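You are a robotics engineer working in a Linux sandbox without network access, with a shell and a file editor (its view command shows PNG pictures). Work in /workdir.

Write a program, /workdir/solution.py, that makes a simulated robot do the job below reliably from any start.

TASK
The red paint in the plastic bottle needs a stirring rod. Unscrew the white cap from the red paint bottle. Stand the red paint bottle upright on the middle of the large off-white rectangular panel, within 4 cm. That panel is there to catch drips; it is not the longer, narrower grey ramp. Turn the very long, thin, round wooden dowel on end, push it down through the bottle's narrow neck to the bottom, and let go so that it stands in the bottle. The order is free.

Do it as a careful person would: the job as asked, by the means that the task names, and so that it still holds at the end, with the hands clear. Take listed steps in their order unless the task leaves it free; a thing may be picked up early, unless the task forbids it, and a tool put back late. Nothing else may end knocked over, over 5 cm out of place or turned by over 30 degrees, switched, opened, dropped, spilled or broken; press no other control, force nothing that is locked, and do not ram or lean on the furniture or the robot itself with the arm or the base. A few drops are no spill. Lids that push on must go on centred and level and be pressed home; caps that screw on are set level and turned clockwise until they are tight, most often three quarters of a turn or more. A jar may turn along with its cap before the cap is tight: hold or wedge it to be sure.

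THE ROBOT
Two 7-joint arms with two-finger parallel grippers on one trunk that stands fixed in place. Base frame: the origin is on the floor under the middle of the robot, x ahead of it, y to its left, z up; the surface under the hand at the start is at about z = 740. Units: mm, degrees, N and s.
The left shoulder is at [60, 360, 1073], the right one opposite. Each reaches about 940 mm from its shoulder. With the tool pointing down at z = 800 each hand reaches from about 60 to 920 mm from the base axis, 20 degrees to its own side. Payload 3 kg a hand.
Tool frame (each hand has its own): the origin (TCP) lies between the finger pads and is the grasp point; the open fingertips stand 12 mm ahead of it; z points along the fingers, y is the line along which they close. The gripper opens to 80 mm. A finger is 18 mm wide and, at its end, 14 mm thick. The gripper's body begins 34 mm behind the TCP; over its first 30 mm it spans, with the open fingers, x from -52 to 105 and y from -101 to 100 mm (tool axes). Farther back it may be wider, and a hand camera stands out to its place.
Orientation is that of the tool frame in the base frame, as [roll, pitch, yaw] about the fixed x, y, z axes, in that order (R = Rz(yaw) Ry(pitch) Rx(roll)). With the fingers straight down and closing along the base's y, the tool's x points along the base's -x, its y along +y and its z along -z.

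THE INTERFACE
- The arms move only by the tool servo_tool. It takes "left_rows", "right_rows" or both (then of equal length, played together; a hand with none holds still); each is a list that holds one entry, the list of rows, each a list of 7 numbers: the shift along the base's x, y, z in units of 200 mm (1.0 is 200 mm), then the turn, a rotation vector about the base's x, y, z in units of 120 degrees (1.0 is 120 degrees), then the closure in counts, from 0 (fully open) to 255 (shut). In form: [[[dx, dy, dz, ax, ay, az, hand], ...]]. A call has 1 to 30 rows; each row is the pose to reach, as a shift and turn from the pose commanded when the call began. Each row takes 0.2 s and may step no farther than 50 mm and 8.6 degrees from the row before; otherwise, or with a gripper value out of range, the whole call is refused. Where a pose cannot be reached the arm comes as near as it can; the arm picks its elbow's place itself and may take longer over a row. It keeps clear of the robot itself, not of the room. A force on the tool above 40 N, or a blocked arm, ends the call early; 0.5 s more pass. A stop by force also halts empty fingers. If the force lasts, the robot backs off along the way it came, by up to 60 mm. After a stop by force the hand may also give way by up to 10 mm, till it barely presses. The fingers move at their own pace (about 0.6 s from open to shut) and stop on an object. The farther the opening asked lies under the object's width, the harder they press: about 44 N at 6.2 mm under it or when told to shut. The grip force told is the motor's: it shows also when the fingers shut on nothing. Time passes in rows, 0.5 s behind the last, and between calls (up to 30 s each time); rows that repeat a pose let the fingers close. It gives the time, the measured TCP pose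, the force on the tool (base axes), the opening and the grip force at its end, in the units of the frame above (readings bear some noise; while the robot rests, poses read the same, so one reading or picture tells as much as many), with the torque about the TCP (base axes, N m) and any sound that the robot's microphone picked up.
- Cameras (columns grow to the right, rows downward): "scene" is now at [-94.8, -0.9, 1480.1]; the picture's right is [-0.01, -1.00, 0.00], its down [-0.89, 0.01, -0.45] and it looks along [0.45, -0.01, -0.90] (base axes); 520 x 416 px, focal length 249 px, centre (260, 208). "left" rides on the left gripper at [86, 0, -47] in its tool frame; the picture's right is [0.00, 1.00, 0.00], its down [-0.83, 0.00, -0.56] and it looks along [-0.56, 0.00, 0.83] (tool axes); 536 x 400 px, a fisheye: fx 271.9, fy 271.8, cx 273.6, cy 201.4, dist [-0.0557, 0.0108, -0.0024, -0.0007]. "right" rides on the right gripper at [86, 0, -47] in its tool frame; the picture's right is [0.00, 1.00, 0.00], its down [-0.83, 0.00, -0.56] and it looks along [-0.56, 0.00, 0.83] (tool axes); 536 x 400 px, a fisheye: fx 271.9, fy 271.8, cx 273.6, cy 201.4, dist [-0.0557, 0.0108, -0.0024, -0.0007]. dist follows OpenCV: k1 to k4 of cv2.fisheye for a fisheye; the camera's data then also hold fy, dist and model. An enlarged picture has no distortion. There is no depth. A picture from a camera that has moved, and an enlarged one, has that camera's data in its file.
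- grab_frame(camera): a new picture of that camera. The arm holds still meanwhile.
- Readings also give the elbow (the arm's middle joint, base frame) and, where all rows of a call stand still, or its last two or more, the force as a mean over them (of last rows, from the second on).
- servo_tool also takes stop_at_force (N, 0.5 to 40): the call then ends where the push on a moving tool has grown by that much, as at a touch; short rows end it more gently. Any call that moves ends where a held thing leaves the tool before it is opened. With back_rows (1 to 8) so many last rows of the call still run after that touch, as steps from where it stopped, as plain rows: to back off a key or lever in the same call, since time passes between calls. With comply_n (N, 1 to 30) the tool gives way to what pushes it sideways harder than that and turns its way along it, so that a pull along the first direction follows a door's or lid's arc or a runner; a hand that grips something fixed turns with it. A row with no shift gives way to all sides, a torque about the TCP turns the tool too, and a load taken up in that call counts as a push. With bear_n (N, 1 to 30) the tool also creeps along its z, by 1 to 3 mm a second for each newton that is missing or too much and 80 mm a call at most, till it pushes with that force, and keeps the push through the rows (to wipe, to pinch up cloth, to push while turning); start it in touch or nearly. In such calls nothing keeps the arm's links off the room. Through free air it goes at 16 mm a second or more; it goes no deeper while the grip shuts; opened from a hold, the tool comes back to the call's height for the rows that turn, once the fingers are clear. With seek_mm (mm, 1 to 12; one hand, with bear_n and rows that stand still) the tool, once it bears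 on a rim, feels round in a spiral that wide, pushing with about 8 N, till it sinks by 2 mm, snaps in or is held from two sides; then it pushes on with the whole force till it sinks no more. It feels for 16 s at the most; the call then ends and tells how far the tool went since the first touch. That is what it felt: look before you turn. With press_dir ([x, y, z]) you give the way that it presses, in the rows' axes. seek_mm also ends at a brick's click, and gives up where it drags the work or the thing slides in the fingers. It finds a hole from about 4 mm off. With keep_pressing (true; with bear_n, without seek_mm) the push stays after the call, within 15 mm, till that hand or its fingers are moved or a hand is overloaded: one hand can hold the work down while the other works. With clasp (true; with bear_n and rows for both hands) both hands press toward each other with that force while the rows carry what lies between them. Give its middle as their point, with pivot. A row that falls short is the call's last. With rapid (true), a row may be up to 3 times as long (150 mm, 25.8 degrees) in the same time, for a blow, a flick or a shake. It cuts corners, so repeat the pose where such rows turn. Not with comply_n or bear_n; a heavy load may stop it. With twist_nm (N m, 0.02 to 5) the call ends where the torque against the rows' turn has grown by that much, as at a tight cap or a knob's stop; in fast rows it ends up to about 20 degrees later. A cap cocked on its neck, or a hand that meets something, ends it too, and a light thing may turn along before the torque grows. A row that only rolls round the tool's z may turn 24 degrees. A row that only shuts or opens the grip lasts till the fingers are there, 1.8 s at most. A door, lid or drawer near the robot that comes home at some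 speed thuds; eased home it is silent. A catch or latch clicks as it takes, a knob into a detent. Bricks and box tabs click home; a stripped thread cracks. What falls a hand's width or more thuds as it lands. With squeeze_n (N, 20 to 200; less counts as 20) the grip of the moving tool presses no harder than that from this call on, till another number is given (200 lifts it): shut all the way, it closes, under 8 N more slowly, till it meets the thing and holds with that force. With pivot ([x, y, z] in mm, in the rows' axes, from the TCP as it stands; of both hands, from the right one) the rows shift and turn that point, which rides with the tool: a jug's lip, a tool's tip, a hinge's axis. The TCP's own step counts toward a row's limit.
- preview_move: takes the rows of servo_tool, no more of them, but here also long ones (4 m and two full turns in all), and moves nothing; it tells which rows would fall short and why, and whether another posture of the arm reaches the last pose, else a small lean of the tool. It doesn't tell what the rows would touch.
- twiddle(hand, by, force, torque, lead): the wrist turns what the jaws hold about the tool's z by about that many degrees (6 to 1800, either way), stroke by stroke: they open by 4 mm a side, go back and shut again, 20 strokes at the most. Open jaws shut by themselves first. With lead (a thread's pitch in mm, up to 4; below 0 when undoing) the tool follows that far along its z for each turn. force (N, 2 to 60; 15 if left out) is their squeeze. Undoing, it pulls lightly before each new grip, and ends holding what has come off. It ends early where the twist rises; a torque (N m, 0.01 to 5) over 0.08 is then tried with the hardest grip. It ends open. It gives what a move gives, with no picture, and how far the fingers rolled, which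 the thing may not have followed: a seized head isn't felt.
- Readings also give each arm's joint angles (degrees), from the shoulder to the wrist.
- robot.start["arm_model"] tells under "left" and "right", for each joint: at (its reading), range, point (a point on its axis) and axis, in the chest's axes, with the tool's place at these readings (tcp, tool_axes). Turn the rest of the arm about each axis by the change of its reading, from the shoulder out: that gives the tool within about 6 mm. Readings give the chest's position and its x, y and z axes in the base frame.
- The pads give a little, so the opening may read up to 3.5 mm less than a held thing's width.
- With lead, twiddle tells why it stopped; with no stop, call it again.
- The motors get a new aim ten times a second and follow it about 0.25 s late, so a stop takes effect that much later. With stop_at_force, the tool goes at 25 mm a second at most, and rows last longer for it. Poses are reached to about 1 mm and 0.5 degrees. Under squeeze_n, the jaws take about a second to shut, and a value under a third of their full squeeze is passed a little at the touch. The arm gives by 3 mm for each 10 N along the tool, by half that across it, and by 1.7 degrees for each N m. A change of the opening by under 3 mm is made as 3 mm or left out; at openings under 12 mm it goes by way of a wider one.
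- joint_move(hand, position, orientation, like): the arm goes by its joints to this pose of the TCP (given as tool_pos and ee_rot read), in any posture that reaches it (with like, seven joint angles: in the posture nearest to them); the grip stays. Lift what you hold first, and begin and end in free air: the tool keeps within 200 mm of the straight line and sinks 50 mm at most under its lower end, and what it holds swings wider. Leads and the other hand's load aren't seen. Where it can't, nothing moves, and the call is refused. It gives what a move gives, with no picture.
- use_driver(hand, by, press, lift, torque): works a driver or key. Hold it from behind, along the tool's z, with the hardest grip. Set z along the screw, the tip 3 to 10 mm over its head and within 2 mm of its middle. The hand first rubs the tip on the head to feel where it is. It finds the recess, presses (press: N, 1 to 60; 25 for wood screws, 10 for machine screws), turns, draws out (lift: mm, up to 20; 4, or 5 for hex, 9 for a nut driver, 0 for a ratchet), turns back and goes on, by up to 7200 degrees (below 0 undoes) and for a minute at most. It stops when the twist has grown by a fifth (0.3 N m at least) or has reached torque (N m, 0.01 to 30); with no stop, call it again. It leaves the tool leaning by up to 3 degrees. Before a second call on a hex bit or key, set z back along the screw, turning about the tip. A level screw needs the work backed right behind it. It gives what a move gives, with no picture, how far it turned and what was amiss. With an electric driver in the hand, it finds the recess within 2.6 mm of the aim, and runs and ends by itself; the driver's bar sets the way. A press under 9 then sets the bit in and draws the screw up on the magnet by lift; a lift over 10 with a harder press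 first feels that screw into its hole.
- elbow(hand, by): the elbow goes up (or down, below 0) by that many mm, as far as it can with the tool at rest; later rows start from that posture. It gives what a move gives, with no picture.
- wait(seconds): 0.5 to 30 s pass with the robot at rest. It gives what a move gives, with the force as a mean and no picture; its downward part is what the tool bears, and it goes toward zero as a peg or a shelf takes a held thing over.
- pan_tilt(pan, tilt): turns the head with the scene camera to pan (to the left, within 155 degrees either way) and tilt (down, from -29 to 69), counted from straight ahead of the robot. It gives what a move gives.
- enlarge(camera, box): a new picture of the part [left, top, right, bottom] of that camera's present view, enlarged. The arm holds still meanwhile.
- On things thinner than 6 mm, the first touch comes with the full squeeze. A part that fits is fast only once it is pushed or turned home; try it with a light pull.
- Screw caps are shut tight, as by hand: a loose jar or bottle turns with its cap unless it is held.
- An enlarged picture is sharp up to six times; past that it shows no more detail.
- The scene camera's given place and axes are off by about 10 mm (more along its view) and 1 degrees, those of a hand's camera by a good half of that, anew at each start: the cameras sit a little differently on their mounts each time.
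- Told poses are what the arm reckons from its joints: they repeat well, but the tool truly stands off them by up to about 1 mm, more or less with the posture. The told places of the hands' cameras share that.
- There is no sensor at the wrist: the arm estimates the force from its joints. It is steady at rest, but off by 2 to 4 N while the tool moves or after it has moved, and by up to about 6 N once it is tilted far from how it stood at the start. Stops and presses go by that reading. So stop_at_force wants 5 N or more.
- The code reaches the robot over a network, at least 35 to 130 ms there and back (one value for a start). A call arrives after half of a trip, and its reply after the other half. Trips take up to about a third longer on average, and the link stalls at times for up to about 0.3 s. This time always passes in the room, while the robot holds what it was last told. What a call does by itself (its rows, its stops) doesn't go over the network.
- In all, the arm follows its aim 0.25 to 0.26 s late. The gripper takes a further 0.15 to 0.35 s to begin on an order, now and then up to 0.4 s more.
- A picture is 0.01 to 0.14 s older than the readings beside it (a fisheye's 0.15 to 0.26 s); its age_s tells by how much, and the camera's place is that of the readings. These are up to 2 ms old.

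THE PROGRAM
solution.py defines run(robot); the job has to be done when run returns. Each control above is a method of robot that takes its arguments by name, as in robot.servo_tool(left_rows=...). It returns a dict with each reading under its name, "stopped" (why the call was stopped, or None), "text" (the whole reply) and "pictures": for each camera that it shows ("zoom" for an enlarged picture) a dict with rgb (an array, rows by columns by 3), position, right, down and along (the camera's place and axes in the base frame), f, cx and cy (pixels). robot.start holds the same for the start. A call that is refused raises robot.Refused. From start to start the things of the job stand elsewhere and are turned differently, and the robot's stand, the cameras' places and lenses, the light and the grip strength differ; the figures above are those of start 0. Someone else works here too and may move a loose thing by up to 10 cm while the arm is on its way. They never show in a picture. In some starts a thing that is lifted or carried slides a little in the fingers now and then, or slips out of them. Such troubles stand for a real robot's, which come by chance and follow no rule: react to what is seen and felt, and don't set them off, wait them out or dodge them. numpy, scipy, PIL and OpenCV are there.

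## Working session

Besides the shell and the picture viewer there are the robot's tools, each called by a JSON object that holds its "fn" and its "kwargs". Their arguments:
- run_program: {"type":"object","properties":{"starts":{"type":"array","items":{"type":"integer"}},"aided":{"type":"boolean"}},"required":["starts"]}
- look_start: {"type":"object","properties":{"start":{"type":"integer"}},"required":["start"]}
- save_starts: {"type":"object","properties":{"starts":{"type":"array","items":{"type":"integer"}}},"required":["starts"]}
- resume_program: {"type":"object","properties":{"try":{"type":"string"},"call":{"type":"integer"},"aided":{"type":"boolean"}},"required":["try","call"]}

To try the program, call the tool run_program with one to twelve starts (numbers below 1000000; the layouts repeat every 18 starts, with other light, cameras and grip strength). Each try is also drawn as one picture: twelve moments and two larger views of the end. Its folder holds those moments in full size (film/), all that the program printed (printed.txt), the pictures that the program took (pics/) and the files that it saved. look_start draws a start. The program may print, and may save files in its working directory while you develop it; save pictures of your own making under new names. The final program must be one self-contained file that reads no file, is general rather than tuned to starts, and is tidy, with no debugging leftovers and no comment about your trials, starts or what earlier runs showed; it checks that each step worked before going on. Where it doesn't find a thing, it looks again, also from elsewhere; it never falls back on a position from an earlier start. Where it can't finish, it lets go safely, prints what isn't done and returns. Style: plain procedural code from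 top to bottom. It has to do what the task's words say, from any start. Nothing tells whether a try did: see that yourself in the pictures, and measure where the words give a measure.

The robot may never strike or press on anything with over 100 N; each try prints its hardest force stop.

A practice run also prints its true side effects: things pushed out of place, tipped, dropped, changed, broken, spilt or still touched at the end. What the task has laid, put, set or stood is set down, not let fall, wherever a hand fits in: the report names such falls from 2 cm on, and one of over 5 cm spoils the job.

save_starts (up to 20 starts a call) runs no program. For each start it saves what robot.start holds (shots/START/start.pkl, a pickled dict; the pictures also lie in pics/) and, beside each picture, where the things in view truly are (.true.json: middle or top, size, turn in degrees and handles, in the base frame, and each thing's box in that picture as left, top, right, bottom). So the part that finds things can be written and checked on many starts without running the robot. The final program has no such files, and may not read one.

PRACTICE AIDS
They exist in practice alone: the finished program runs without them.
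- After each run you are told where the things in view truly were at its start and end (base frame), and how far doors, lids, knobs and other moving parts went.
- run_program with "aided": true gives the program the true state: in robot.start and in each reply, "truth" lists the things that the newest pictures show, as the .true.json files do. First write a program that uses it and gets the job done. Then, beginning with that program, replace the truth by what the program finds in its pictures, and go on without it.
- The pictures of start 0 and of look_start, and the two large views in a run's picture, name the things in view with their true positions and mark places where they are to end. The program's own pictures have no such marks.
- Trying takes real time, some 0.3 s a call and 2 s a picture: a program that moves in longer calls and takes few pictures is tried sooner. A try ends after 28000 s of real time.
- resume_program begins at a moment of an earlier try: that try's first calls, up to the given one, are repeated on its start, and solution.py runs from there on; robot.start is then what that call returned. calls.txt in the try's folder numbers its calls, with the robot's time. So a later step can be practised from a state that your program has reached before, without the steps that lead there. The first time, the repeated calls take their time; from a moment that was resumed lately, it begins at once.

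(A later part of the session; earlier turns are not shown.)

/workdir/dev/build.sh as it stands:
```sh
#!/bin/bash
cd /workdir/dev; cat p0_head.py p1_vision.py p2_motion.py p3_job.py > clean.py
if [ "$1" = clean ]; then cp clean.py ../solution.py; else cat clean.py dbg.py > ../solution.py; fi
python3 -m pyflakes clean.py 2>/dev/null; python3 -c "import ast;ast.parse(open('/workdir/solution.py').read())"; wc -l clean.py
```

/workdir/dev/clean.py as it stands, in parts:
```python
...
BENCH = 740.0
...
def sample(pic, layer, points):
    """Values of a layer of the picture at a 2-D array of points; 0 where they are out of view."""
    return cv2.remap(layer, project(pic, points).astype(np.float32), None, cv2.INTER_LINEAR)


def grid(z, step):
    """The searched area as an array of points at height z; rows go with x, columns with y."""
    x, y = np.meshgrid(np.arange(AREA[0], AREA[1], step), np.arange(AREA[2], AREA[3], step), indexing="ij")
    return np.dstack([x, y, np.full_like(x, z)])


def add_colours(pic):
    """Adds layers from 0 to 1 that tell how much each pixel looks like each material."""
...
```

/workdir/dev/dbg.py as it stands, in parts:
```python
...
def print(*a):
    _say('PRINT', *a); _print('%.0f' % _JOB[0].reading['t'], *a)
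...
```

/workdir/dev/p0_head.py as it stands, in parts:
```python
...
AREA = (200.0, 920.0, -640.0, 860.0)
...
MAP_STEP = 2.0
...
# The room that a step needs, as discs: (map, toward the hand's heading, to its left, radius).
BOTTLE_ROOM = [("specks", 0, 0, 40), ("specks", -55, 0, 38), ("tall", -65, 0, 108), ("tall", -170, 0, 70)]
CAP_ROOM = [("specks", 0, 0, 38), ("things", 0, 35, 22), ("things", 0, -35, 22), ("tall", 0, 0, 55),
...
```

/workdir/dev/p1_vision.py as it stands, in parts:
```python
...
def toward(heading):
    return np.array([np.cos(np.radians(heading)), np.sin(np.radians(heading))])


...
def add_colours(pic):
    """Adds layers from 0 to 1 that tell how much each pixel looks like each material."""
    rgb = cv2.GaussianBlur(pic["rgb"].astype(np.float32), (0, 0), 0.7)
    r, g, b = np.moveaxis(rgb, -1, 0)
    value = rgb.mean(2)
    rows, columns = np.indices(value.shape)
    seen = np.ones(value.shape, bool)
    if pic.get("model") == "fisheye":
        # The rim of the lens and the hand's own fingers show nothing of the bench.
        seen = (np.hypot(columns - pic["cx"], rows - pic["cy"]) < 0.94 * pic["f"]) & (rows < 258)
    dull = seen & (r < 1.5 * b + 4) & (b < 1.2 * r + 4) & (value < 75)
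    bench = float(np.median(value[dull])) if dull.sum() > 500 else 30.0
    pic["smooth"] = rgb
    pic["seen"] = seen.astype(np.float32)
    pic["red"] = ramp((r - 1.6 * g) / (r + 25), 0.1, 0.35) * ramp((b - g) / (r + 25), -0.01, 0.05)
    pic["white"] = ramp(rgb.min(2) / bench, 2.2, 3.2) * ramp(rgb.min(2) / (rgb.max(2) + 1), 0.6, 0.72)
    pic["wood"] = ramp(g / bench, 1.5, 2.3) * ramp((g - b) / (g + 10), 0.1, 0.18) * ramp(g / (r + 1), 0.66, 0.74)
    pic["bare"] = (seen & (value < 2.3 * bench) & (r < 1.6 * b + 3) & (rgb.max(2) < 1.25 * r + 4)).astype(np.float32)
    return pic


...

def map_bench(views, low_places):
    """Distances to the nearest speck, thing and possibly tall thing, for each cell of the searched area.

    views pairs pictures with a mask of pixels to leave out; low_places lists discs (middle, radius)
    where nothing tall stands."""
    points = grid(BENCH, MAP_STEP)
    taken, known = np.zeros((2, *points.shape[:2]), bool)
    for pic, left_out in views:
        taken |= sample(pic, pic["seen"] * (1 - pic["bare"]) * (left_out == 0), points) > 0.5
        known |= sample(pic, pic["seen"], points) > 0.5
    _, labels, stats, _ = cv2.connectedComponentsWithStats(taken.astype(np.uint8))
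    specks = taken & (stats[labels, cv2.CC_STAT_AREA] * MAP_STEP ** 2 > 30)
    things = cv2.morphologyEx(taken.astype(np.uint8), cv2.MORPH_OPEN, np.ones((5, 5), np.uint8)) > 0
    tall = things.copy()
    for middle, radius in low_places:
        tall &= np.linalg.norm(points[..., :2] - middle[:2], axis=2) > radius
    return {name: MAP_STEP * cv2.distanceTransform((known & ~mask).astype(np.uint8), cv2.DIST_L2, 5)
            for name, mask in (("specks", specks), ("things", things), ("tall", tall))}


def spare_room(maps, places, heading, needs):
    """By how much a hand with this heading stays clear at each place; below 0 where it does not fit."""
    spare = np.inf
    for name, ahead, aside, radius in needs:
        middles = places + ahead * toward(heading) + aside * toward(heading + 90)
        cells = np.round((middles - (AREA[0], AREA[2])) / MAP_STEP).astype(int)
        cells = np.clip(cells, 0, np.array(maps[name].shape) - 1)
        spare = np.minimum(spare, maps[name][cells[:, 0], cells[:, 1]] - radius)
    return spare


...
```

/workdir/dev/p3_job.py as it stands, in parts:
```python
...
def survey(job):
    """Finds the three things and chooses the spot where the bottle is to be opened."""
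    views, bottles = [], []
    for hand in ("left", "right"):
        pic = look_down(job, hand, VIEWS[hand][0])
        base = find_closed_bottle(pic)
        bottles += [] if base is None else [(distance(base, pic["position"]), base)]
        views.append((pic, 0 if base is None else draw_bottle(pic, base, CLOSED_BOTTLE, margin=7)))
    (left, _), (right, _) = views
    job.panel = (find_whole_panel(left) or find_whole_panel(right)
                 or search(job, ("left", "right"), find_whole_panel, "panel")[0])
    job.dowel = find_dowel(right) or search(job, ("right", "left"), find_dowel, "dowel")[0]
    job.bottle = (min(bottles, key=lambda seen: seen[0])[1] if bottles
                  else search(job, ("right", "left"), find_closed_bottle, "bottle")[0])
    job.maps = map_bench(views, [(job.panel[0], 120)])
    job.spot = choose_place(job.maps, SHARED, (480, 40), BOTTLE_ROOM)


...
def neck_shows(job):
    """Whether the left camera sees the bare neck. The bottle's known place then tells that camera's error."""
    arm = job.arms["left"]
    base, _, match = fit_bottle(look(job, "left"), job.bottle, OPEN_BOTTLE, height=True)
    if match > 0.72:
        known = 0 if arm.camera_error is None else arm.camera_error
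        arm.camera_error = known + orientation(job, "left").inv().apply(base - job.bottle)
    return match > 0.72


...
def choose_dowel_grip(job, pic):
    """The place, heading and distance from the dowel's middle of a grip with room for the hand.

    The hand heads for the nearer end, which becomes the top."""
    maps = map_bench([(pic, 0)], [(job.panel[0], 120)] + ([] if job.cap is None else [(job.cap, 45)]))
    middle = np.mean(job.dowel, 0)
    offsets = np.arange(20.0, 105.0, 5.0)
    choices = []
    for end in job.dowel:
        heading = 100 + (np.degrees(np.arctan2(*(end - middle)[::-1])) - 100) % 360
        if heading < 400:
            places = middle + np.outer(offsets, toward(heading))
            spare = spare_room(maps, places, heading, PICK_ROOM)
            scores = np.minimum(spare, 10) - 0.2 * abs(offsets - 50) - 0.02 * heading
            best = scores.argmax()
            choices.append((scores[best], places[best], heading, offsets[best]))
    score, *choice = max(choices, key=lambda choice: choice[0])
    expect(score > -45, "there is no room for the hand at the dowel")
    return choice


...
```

View /tmp/a.png

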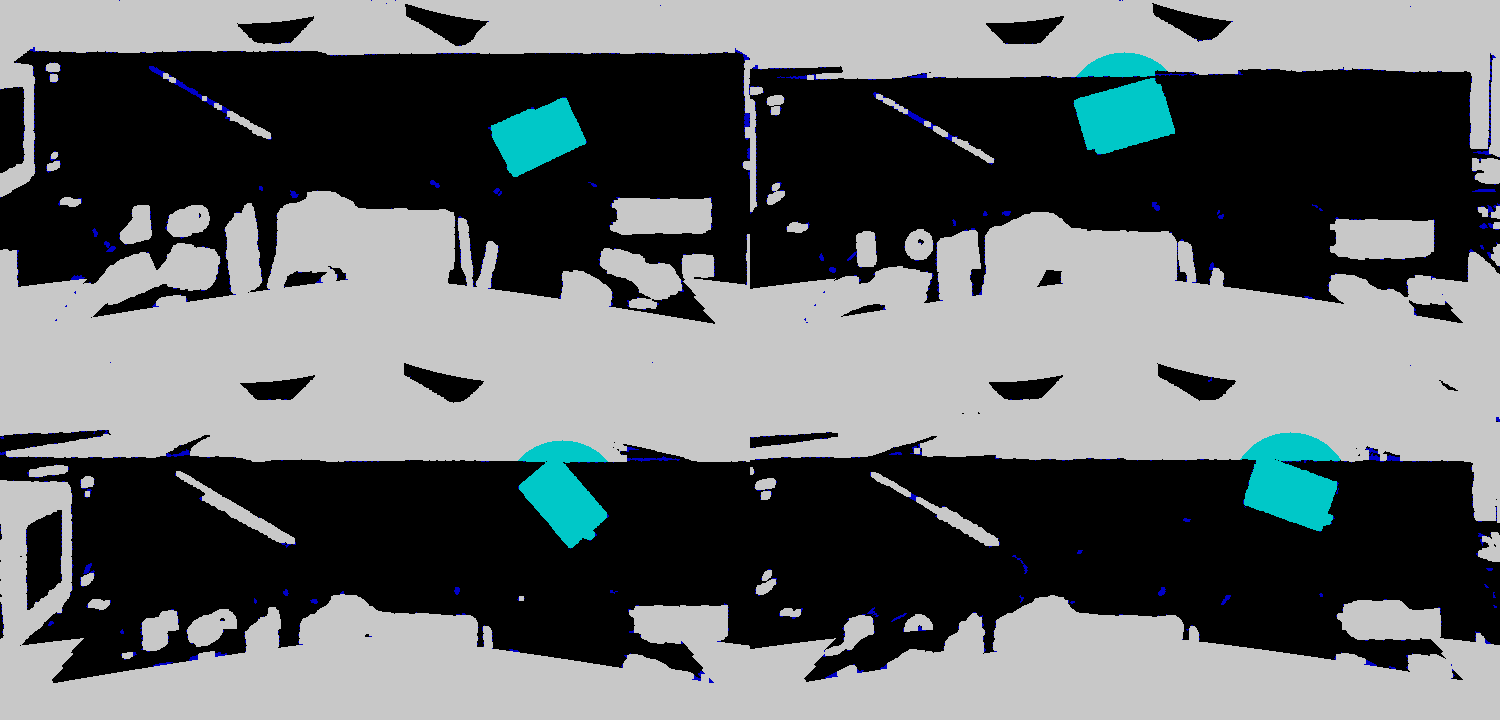

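```bash
cd /workdir/dev; cat > t5.py <<'E'
exec(open('clean.py').read())
import pickle
ims=[]
for s in (1,4,13,15):
    L=pickle.load(open(f'../runs/012_start{s}/log.pkl','rb'))
    p=add_colours(L[1]['pic']); v=p['smooth'].mean(2)
    r,g,b=np.moveaxis(p['smooth'],-1,0)
    bench=np.median(v[(p['seen']>0)&(r < 1.5 * b + 4) & (b < 1.2 * r + 4) & (v < 75)])
    m=sample(p,v/bench,grid(BENCH,2.0))[:,:500]
    im=cv2.applyColorMap(np.clip(m*128,0,255).astype(np.uint8),cv2.COLORMAP_JET)
    rgb=np.clip(sample(p,p['smooth'],grid(BENCH,2.0))[:,:500]*2.5,0,255).astype(np.uint8)[...,::-1]
    print(s,bench); ims.append(np.vstack([rgb[:280,:400],im[:280,:400]]))
cv2.imwrite('/tmp/a.png',np.hstack(ims))
E
python3 t5.py
```

```text
1 25.76793
4 26.911585
13 33.272446
15 28.850164
```

View /tmp/a.png

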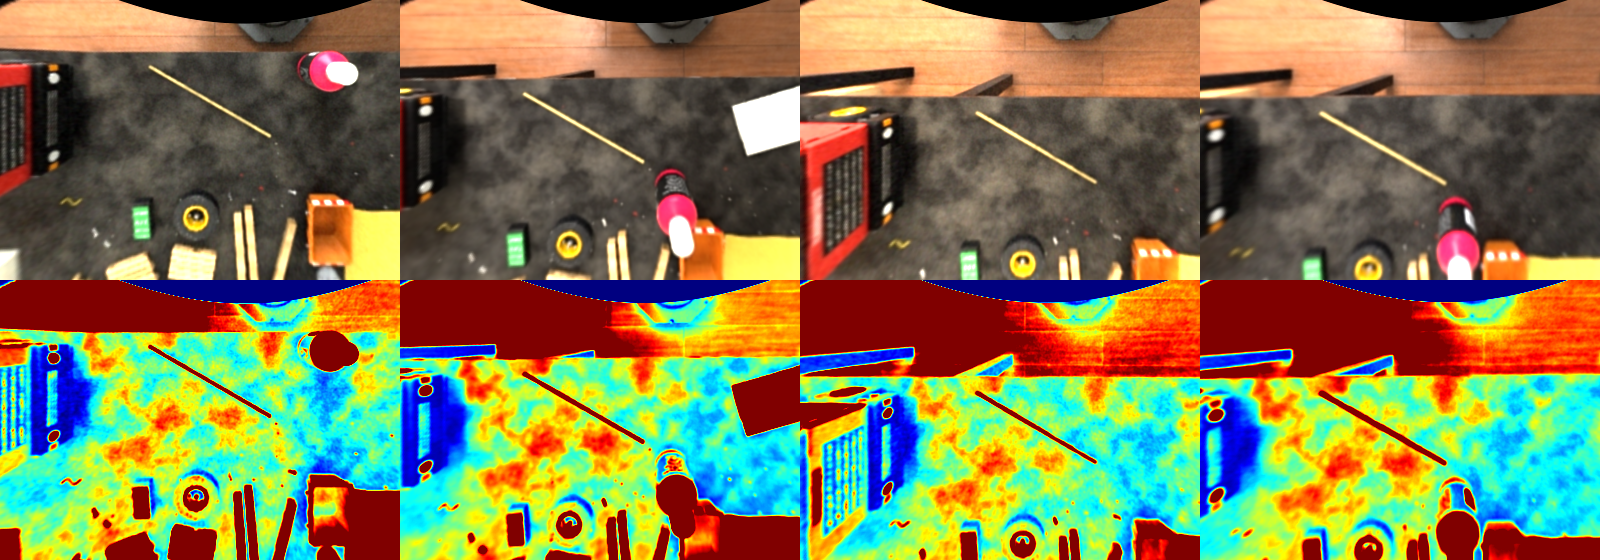

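```bash
cd /workdir/dev; python3 - <<'E'
s=open('p1_vision.py').read()
s=s.replace('''    pic["bare"] = (seen & (value < 2.3 * bench) & (r < 1.6 * b + 3) & (rgb.max(2) < 1.25 * r + 4)).astype(np.float32)
''','''    grey = (r < 1.6 * b + 3) & (rgb.max(2) < 1.25 * r + 4)
    pic["bare"] = (grey & (0.38 * bench < value) & (value < 2.3 * bench)).astype(np.float32)
''')
a=s.index("def map_bench"); b=s.index("def spare_room")
s=s[:a]+'''def map_bench(views, dowel, low_things):
    """Distances from each cell of the searched area to the nearest speck, thing and possibly tall thing.

    views pairs pictures with a mask of pixels to leave out. low_things lists discs (middle, radius).
    The dowel and what lies beyond the bench's near edge count as specks only."""
    points = grid(BENCH, MAP_STEP)
    taken, known = np.zeros((2, *points.shape[:2]), bool)
    for pic, left_out in views:
        taken |= sample(pic, pic["seen"] * (1 - pic["bare"]) * (left_out == 0), points) > 0.5
        known |= sample(pic, pic["seen"], points) > 0.5
    edge = np.argmax((known & ~taken).sum(1) > 0.6 * known.sum(1))
    taken |= ~known
    _, labels, stats, _ = cv2.connectedComponentsWithStats(taken.astype(np.uint8))
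    specks = taken & (stats[labels, cv2.CC_STAT_AREA] * MAP_STEP ** 2 > 30)
    things = cv2.morphologyEx(taken.astype(np.uint8), cv2.MORPH_OPEN, np.ones((6, 6), np.uint8))
    things[:edge + 5] = 0
    ends = [tuple(cell(end)[::-1].tolist()) for end in dowel]
    things = cv2.line(things, *ends, 0, int(44 / MAP_STEP)) > 0
    tall = things.copy()
    for middle, radius in low_things:
        tall &= np.linalg.norm(points[..., :2] - middle[:2], axis=2) > radius
    return {name: MAP_STEP * cv2.distanceTransform((~mask).astype(np.uint8), cv2.DIST_L2, 5)
            for name, mask in (("specks", specks), ("things", things), ("tall", tall))}


'''+s[b:]
s=s.replace('''def map_bench(''','''def cell(places):
    """Row and column of the bench's map."""
    first, last = np.reshape(AREA, (2, 2)).T
    return ((np.clip(places, first, last - MAP_STEP) - first) / MAP_STEP).round().astype(int)


def map_bench(''')
s=s.replace('''        middles = places + ahead * toward(heading) + aside * toward(heading + 90)
        cells = np.round((middles - (AREA[0], AREA[2])) / MAP_STEP).astype(int)
        cells = np.clip(cells, 0, np.array(maps[name].shape) - 1)
        spare = np.minimum(spare, maps[name][cells[:, 0], cells[:, 1]] - radius)
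''','''        rows, columns = cell(places + ahead * toward(heading) + aside * toward(heading + 90)).T
        spare = np.minimum(spare, maps[name][rows, columns] - radius)
''')
open('p1_vision.py','w').write(s)
s=open('p3_job.py').read()
s=s.replace("map_bench(views, [(job.panel[0], 120)])","map_bench(views, job.dowel, [(job.panel[0], 120)])")
s=s.replace('''    maps = map_bench([(pic, 0)], [(job.panel[0], 120)] + ([] if job.cap is None else [(job.cap, 45)]))
''','''    low_things = [(job.panel[0], 120)] + ([] if job.cap is None else [(job.cap, 45)])
    maps = map_bench([(pic, 0)], job.dowel, low_things)
''')
s=s.replace('''    if match > 0.72:
        known''','''    shows = match > 0.72 and np.linalg.norm(base - job.bottle) < 24
    if shows:
        known''').replace("    return match > 0.72\n","    return shows\n")
open('p3_job.py','w').write(s)
s=open('p0_head.py').read()
s=s.replace('''BOTTLE_ROOM = [("specks", 0, 0, 40), ("specks", -55, 0, 38), ("tall", -65, 0, 108), ("tall", -170, 0, 70)]''','''BOTTLE_ROOM = [("specks", 0, 0, 40), ("specks", 0, -45, 30), ("specks", -55, 0, 38), ("tall", -65, 0, 108),
               ("tall", -170, 0, 70)]''')
open('p0_head.py','w').write(s)
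E
./build.sh
```

```text
948 clean.py
```

{"fn": "run_program", "kwargs": {"starts": [1,4], "aided": true}}

```text
start 1: the program ran to its end; ended at 244 s after 160 calls; force stops 0; side effects: none; picture: runs/013_start1/film.png
truly, at the start (base frame, mm): red paint bottle middle [334.0, -14.0, 806.0], turned 152.0 degrees; spare floor panel middle [465.0, 433.0, 744.0], turned -65.0 degrees; wooden dowel middle [400.0, -222.0, 742.0], turned -30.0 degrees; lid middle [334.0, -14.0, 862.0], turned 152.0 degrees; paint brush middle [714.0, 291.0, 745.0], turned 5.0 degrees; spare wheel middle [620.0, -245.0, 751.0], turned -90.0 degrees; paint stirrer middle [741.0, 334.0, 744.0], turned -10.0 degrees; model timber middle [685.0, -138.0, 747.0], turned -85.0 degrees; model timber middle [700.0, -160.0, 747.0], turned -86.0 degrees; model skip middle [630.0, 5.0, 763.0], turned 0.0 degrees
truly, at the end (base frame, mm): red paint bottle middle [470.0, 437.0, 814.0], turned 162.0 degrees; spare floor panel middle [465.0, 433.0, 744.0], turned -65.0 degrees; wooden dowel middle [477.0, 437.0, 892.0], turned -176.0 degrees; lid middle [429.0, -55.0, 754.0], turned 41.0 degrees; model skip middle [630.0, 5.0, 763.0], turned 0.0 degrees; model timber middle [685.0, -138.0, 747.0], turned -85.0 degrees; model timber middle [710.0, -75.0, 747.0], turned -104.0 degrees; spare wheel middle [620.0, -245.0, 751.0], turned -90.0 degrees; model timber middle [700.0, -160.0, 747.0], turned -86.0 degrees; cup of nuts middle [755.0, 15.0, 770.0], turned -90.0 degrees
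truly, parts that move: near cab door turns from 0 (shut) to 80 (open) degrees: 0 at the start, 0 to 0 on the way, 0 at the end; far cab door turns from 0 (shut) to 80 (open) degrees: 0 at the start, 0 to 0 on the way, 0 at the end; truck front wheels turns from 0 (shut) to 360 (open) degrees: -0 at the start, -0 to -0 on the way, -0 at the end; drill switch turns from 0 (shut) to 24 (open) degrees: -0 at the start, -0 to -0 on the way, -0 at the end
28 Setback: the right hand lost what it held.
244 The open bottle stands on the panel with the dowel in it.

start 4: the program ran to its end; ended at 216 s after 133 calls; force stops 0; side effects: none; picture: runs/013_start4/film.png
truly, at the start (base frame, mm): red paint bottle middle [567.0, -95.0, 806.0], turned 23.0 degrees; spare floor panel middle [435.0, 119.0, 744.0], turned -74.0 degrees; wooden dowel middle [450.0, -272.0, 742.0], turned -30.0 degrees; lid middle [567.0, -95.0, 862.0], turned 23.0 degrees; near cab door middle [375.0, -595.0, 899.0], turned to 0.0 degrees (shut 0.0, open 80.0); far cab door middle [549.0, -595.0, 899.0], turned to 0.0 degrees (shut 0.0, open 80.0); yellow duster middle [773.0, 106.0, 740.0], its own corners [[673.0, 210.0, 741.0], [667.0, 12.0, 741.0], [866.0, 6.0, 742.0], [872.0, 203.0, 741.0]], 100% lying open; paint brush middle [764.0, 241.0, 745.0], turned 5.0 degrees; model skip middle [680.0, -45.0, 763.0], turned 0.0 degrees; cup of nuts middle [805.0, -35.0, 770.0], turned -90.0 degrees; paint stirrer middle [791.0, 284.0, 744.0], turned -10.0 degrees; spare wheel middle [670.0, -295.0, 751.0], turned -90.0 degrees; model truck middle [462.0, -807.0, 885.0], turned -90.0 degrees; green battery middle [680.0, -400.0, 750.0], turned -86.0 degrees; orange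 battery middle [910.0, 40.0, 750.0], turned -96.0 degrees; truck front wheels middle [462.0, -615.0, 783.0], turned to -0.0 degrees (shut 0.0, open 360.0)
truly, at the end (base frame, mm): red paint bottle middle [423.0, 113.0, 814.0], turned 23.0 degrees; spare floor panel middle [435.0, 119.0, 744.0], turned -74.0 degrees; wooden dowel middle [424.0, 107.0, 892.0], turned -180.0 degrees; lid middle [426.0, -184.0, 754.0], turned -93.0 degrees; stray screw middle [632.0, -107.0, 742.0], turned -106.0 degrees; spare wheel middle [670.0, -295.0, 751.0], turned -90.0 degrees; model skip middle [680.0, -45.0, 763.0], turned 0.0 degrees; model timber middle [735.0, -188.0, 747.0], turned -85.0 degrees; model timber middle [750.0, -210.0, 747.0], turned -86.0 degrees; model timber middle [760.0, -125.0, 747.0], turned -104.0 degrees; green battery middle [680.0, -400.0, 750.0], turned -86.0 degrees
truly, parts that move: near cab door turns from 0 (shut) to 80 (open) degrees: 0 at the start, 0 to 0 on the way, 0 at the end; far cab door turns from 0 (shut) to 80 (open) degrees: 0 at the start, 0 to 0 on the way, 0 at the end; truck front wheels turns from 0 (shut) to 360 (open) degrees: -0 at the start, -0 to -0 on the way, -0 at the end
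216 The open bottle stands on the panel with the dowel in it.
```

```bash
cd /workdir; cut -c1-210 runs/013_start1/trace.txt | grep -vE "^ *[0-9.]+   [lr] .* $" | head -150
```

```text
   1.9 PIC 0 look_down<survey bottle[334.0, -14.0, 806.0] t0 panel[465.0, 433.0, 744.0] t0 dowel[400.0, -222.0, 742.0] t90 lid[334.0, -14.0, 862.0] t0
   1.9 fit_bottle ({}, [338.1   5.7 740. ]) -> ([340.9 -10.8 740. ], [0. 0.], 0.72) < find_bottle
   4.2 PIC 1 look_down<survey bottle[334.0, -14.0, 806.0] t0 panel[465.0, 433.0, 744.0] t0 dowel[400.0, -222.0, 742.0] t90 lid[334.0, -14.0, 862.0] t0
   4.2 fit_bottle ({}, [331.8 -24.6 740. ]) -> ([334.8 -14.1 740. ], [0. 0.], 0.82) < find_bottle
   4.2 find_panel  -> ([468. 436.], 116) < find_whole_panel
   4.2 find_dowel  -> ([ 329.5 -342.4], [469.9 -99.1]) < survey
   4.2 choose_place  -> [475.  50.] < survey
   8.8 PIC 2 hover_over_cap<bring_bottle bottle[334.0, -14.0, 806.0] t0 panel[465.0, 433.0, 744.0] t0 dowel[400.0, -222.0, 742.0] t90 lid[334.0, -14.0, 862.0] t0
   8.8 fit_bottle ({}, [324.8  -7.6 740. ]) -> ([335.8 -13.6 740. ], [0. 0.], 0.83) < find_bottle
  10.5 PIC 3 measure_camera<w bottle[334.0, -14.0, 806.0] t0 panel[465.0, 433.0, 744.0] t0 dowel[400.0, -222.0, 742.0] t90 lid[334.0, -14.0, 862.0] t0
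  10.5 fit_bottle ({}, [335.8 -13.6 740. ]) -> ([337.8 -15.  734.2], [0. 0.], 0.94) < measure_camera
  13.6 PIC 4 measure_camera<w bottle[334.0, -14.0, 806.0] t0 panel[465.0, 433.0, 744.0] t0 dowel[400.0, -222.0, 742.0] t90 lid[334.0, -14.0, 862.0] t0
  13.6 fit_bottle ({}, [335.8 -13.6 740. ]) -> ([337.8 -12.3 734.6], [0. 0.], 0.97) < measure_camera
  17.0 PIC 5 measure_camera<w bottle[334.0, -14.0, 806.0] t0 panel[465.0, 433.0, 744.0] t0 dowel[400.0, -222.0, 742.0] t90 lid[334.0, -14.0, 862.0] t0
  17.0 fit_bottle ({}, [335.8 -13.6 740. ]) -> ([335.8 -10.3 735. ], [0. 0.], 0.95) < measure_camera
  17.0 measure_camera  -> [334.4 -13.6 740. ] < hover_over_cap
  20.4 PIC 6 see_bottle<bring_bottle bottle[334.0, -14.0, 806.0] t0 panel[465.0, 433.0, 744.0] t0 dowel[400.0, -222.0, 742.0] t90 lid[334.0, -14.0, 862.0] t0
  20.4 fit_bottle ({}, [334.4 -13.6 740. ]) -> ([334.9 -12.9 740. ], [0. 0.], 0.94) < see_bottle
  23.2 PIC 7 carry<bring_bottle bottle[334.0, -14.0, 831.0] t0 panel[465.0, 433.0, 744.0] t0 dowel[400.0, -222.0, 742.0] t90 lid[334.0, -14.0, 887.0] t0
  23.2 fit_bottle ({}, [334.9 -12.9 765. ]) -> ([334.3 -13.3 766. ], [0.  0.8], 0.91) < carry
  25.9 PIC 8 carry<bring_bottle bottle[381.0, 7.0, 807.0] t0 panel[465.0, 433.0, 744.0] t0 dowel[400.0, -222.0, 742.0] t90 lid[381.0, 6.0, 863.0] t0
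  25.9 fit_bottle ({}, [381.2   7.8 765. ]) -> ([381.8   7.7 741.5], [-0.2  0.2], 0.94) < carry
  28.3 PRINT Setback: the right hand lost what it held.
  36.2 PIC 9 hover_over_cap<bring_bottle bottle[380.0, 7.0, 806.0] t0 panel[465.0, 433.0, 744.0] t0 dowel[400.0, -222.0, 742.0] t90 lid[380.0, 7.0, 862.0] t0
  36.2 fit_bottle ({}, [373.   -3.5 740. ]) -> ([380.    6.2 740. ], [0. 0.], 0.92) < find_bottle
  37.7 PIC 10 see_bottle<hover_over_cap bottle[380.0, 7.0, 806.0] t0 panel[465.0, 433.0, 744.0] t0 dowel[400.0, -222.0, 742.0] t90 lid[380.0, 7.0, 862.0] t0
  37.7 fit_bottle ({}, [380.    6.2 740. ]) -> ([381.3   7.  740. ], [0. 0.], 0.95) < see_bottle
  40.9 PIC 11 see_bottle<bring_bottle bottle[380.0, 7.0, 806.0] t0 panel[465.0, 433.0, 744.0] t0 dowel[400.0, -222.0, 742.0] t90 lid[380.0, 7.0, 862.0] t0
  40.9 fit_bottle ({}, [381.3   7.  740. ]) -> ([381.5   7.5 740. ], [0. 0.], 0.94) < see_bottle
  43.6 PIC 12 carry<bring_bottle bottle[380.0, 6.0, 832.0] t0 panel[465.0, 433.0, 744.0] t0 dowel[400.0, -222.0, 742.0] t90 lid[381.0, 6.0, 888.0] t0
  43.6 fit_bottle ({}, [381.5   7.5 765. ]) -> ([381.4   7.9 766. ], [ 0.  -0.2], 0.93) < carry
  46.1 PIC 13 carry<bring_bottle bottle[427.0, 28.0, 831.0] t0 panel[465.0, 433.0, 744.0] t0 dowel[400.0, -222.0, 742.0] t90 lid[428.0, 27.0, 887.0] t0
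  46.1 fit_bottle ({}, [428.2  28.9 765. ]) -> ([428.6  28.7 765.3], [0.  0.5], 0.93) < carry
  48.6 PIC 14 carry<bring_bottle bottle[473.0, 49.0, 831.0] t1 panel[465.0, 433.0, 744.0] t0 dowel[400.0, -222.0, 742.0] t90 lid[474.0, 49.0, 887.0] t1
  48.6 fit_bottle ({}, [475.  50. 765.]) -> ([474.7  50.6 765.3], [0. 0.], 0.93) < carry
  53.8 touch_down (, right, 859.43) -> 1.37 < set_down
  58.7 PIC 15 see_bottle<bring_bottle bottle[473.0, 50.0, 806.0] t0 panel[465.0, 433.0, 744.0] t0 dowel[400.0, -222.0, 742.0] t90 lid[473.0, 50.0, 862.0] t0
  58.7 fit_bottle ({}, [474.7  50.6 740. ]) -> ([474.7  52.1 740. ], [0. 0.], 0.96) < see_bottle
  69.2 PIC 16 see_bottle<take_by_body bottle[473.0, 50.0, 806.0] t0 panel[465.0, 433.0, 744.0] t0 dowel[400.0, -222.0, 742.0] t90 lid[473.0, 50.0, 862.0] t0
  69.2 fit_bottle ({}, [474.7  52.1 740. ]) -> ([473.7  50.8 740. ], [0. 0.], 0.95) < see_bottle
  75.1 PIC 17 see_bottle<take_by_body bottle[473.0, 50.0, 806.0] t0 panel[465.0, 433.0, 744.0] t0 dowel[400.0, -222.0, 742.0] t90 lid[473.0, 50.0, 862.0] t0
  75.1 fit_bottle ({}, [473.7  50.8 740. ]) -> ([473.9  51.1 740. ], [0. 0.], 0.94) < see_bottle
  75.1 PIC 18 neck_shows<w bottle[473.0, 50.0, 806.0] t0 panel[465.0, 433.0, 744.0] t0 dowel[400.0, -222.0, 742.0] t90 lid[473.0, 50.0, 862.0] t0
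  75.1 fit_bottle ({}, [473.9  51.1 740. ]) -> ([469.   45.2 726.2], [0. 0.], 0.09) < neck_shows
  75.1 neck_shows  -> False < remove_cap
 124.8 choose_place  -> [428.9 -53.9] < put_cap_down
 132.5 touch_down (, right, 761.00) -> -0.30 < put_cap_down
 137.1 PIC 19 neck_shows<w bottle[473.0, 50.0, 806.0] t0 panel[465.0, 433.0, 744.0] t0 dowel[400.0, -222.0, 742.0] t90 lid[429.0, -55.0, 754.0] t0
 137.1 fit_bottle ({}, [473.9  51.1 740. ]) -> ([469.   48.9 732.5], [0. 0.], 0.89) < neck_shows
 137.1 neck_shows  -> True < remove_cap
 144.9 PIC 20 look_down<search bottle[473.0, 50.0, 806.0] t0 panel[465.0, 433.0, 744.0] t0 dowel[400.0, -222.0, 742.0] t90 lid[429.0, -55.0, 754.0] t0
 144.9 find_dowel  -> ([ 327.5 -344.5], [469.2 -98.9]) < search
 144.9 choose_dowel_grip  -> ([ 373.3 -265. ], 240.00, 50.00) < pick_dowel
 151.4 PIC 21 see_dowel<w bottle[473.0, 50.0, 806.0] t0 panel[465.0, 433.0, 744.0] t0 dowel[400.0, -222.0, 742.0] t90 lid[429.0, -55.0, 754.0] t0
 151.4 see_dowel (, [ 373.3 -265. ], 240.00, 50.00, 25) -> ([ 375.1 -265.7], 239.91) < pick_dowel
 153.8 PIC 22 see_dowel<w bottle[473.0, 50.0, 807.0] t0 panel[465.0, 433.0, 744.0] t0 dowel[400.0, -222.0, 742.0] t90 lid[429.0, -55.0, 754.0] t0
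 153.8 see_dowel (, [ 375.1 -265.7], 239.91, 50.00, 8) -> ([ 374.7 -264.9], 239.91) < pick_dowel
 158.0 touch_down (, right, 752.00) -> 0.70 < pick_dowel
 158.0 PIC 23 see_dowel<w bottle[473.0, 50.0, 807.0] t0 panel[465.0, 433.0, 744.0] t0 dowel[400.0, -222.0, 742.0] t90 lid[429.0, -55.0, 754.0] t0
 158.0 see_dowel (, [ 374.7 -264.9], 239.91, 50.00, 7) -> ([ 374.8 -265. ], 239.96) < pick_dowel
 159.5 PIC 24 insert_dowel<attempt bottle[473.0, 50.0, 807.0] t0 panel[465.0, 433.0, 744.0] t0 dowel[400.0, -222.0, 743.0] t90 lid[429.0, -55.0, 754.0] t0
 176.5 PIC 25 measure_tip<w bottle[473.0, 50.0, 806.0] t0 panel[465.0, 433.0, 744.0] t0 dowel[404.0, 1.0, 994.0] t0 lid[429.0, -55.0, 754.0] t0
 176.5 find_hanging_dowel  -> (233.86, -0.30) < measure_tip
 180.2 PIC 26 measure_tip<w bottle[473.0, 50.0, 806.0] t0 panel[465.0, 433.0, 744.0] t0 dowel[532.0, -11.0, 992.0] t0 lid[429.0, -55.0, 754.0] t0
 180.2 find_hanging_dowel  -> (296.79, -0.32) < measure_tip
 182.1 measure_tip (, {}, [   0.     9.5 -190.5]) -> [   1.8   11.  -194.3] < insert_dowel
 196.7 touch_down (, right, 937.90) -> -0.40 < insert_dowel
 202.8 PIC 27 dowel_stands<w bottle[473.0, 50.0, 806.0] t0 panel[465.0, 433.0, 744.0] t0 dowel[472.0, 50.0, 884.0] t0 lid[429.0, -55.0, 754.0] t0
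 202.8 find_hanging_dowel  -> (263.56, -0.32) < dowel_stands
 202.8 dowel_stands  -> True < insert_dowel
 204.8 PIC 28 carry<place_bottle bottle[473.0, 51.0, 807.0] t0 panel[465.0, 433.0, 744.0] t0 dowel[480.0, 51.0, 884.0] t3 lid[429.0, -55.0, 754.0] t0
 204.8 fit_bottle ({}, [473.9  51.1 765. ]) -> ([473.8  50.7 740.4], [0.8 2. ], 0.76) < carry
 207.2 PIC 29 carry<place_bottle bottle[473.0, 51.0, 832.0] t0 panel[465.0, 433.0, 744.0] t0 dowel[480.0, 51.0, 909.0] t3 lid[429.0, -55.0, 754.0] t0
 207.2 fit_bottle ({}, [473.8  50.7 765. ]) -> ([473.5  50.7 764.8], [0.5 1.5], 0.74) < carry
 210.4 PIC 30 carry<place_bottle bottle[472.0, 113.0, 831.0] t0 panel[465.0, 433.0, 744.0] t0 dowel[479.0, 113.0, 909.0] t3 lid[429.0, -55.0, 754.0] t0
 210.4 fit_bottle ({}, [472.6 115.  765. ]) -> ([473.  112.2 765.1], [0.2 1.8], 0.76) < carry
 213.3 PIC 31 carry<place_bottle bottle[471.0, 178.0, 831.0] t0 panel[465.0, 433.0, 744.0] t0 dowel[477.0, 178.0, 909.0] t3 lid[429.0, -55.0, 754.0] t0
 213.3 fit_bottle ({}, [472.  176.9 765. ]) -> ([471.8 177.5 764.8], [0.5 2. ], 0.75) < carry
 216.4 PIC 32 carry<place_bottle bottle[470.0, 243.0, 831.0] t0 panel[465.0, 433.0, 744.0] t0 dowel[477.0, 243.0, 909.0] t3 lid[429.0, -55.0, 754.0] t0
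 216.4 fit_bottle ({}, [470.9 242.1 765. ]) -> ([471.2 242.7 765.2], [0.5 2.8], 0.74) < carry
 219.4 PIC 33 carry<place_bottle bottle[470.0, 307.0, 832.0] t0 panel[465.0, 433.0, 744.0] t0 dowel[476.0, 307.0, 910.0] t3 lid[429.0, -55.0, 754.0] t0
 219.4 fit_bottle ({}, [470.1 307.1 765. ]) -> ([470.4 307.1 765. ], [0.5 2.2], 0.74) < carry
 222.3 PIC 34 carry<place_bottle bottle[468.0, 371.0, 831.0] t0 panel[465.0, 433.0, 744.0] t0 dowel[474.0, 371.0, 909.0] t3 lid[429.0, -55.0, 754.0] t0
 222.3 fit_bottle ({}, [469.2 371.6 765. ]) -> ([468.7 370.9 764.1], [0.5 2. ], 0.74) < carry
 225.3 PIC 35 carry<place_bottle bottle[467.0, 437.0, 832.0] t0 panel[465.0, 433.0, 744.0] t0 dowel[474.0, 437.0, 910.0] t3 lid[429.0, -55.0, 754.0] t0
 225.3 fit_bottle ({}, [468. 436. 765.]) -> ([468.  436.2 765. ], [0.5 2.2], 0.75) < carry
 225.3 PIC 36 see_panel_from_head<w bottle[467.0, 436.0, 832.0] t0 panel[465.0, 433.0, 744.0] t0 dowel[474.0, 437.0, 910.0] t3 lid[429.0, -55.0, 754.0] t0
 225.3 fit_bottle ({}, [474.7 434.3 765. ]) -> ([487.4 444.  765. ], [0. 0.], 0.48) < find_bottle
 225.3 fit_bottle ({}, [509.5 460.4 765. ]) -> ([487.5 444.2 765. ], [0. 0.], 0.48) < find_bottle
 225.3 see_panel_from_head  -> None < place_bottle
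 232.7 touch_down (, left, 831.65) -> -0.85 < set_down
 243.6 PIC 37 look_down<search bottle[470.0, 437.0, 814.0] t0 panel[465.0, 433.0, 744.0] t0 dowel[477.0, 437.0, 892.0] t3 lid[429.0, -55.0, 754.0] t0
 243.6 fit_bottle ({}, [464.1 436.5 748. ]) -> ([470.6 437.  748. ], [0. 0.], 0.52) < find_bottle
 243.6 find_panel  -> ([464. 432.], 116) < find_both
 243.6 PRINT The open bottle stands on the panel with the dowel in it.
 243.6 errors ['[-7.5  5.   2.2]', '[-3.5  0.8  5.4]']
```

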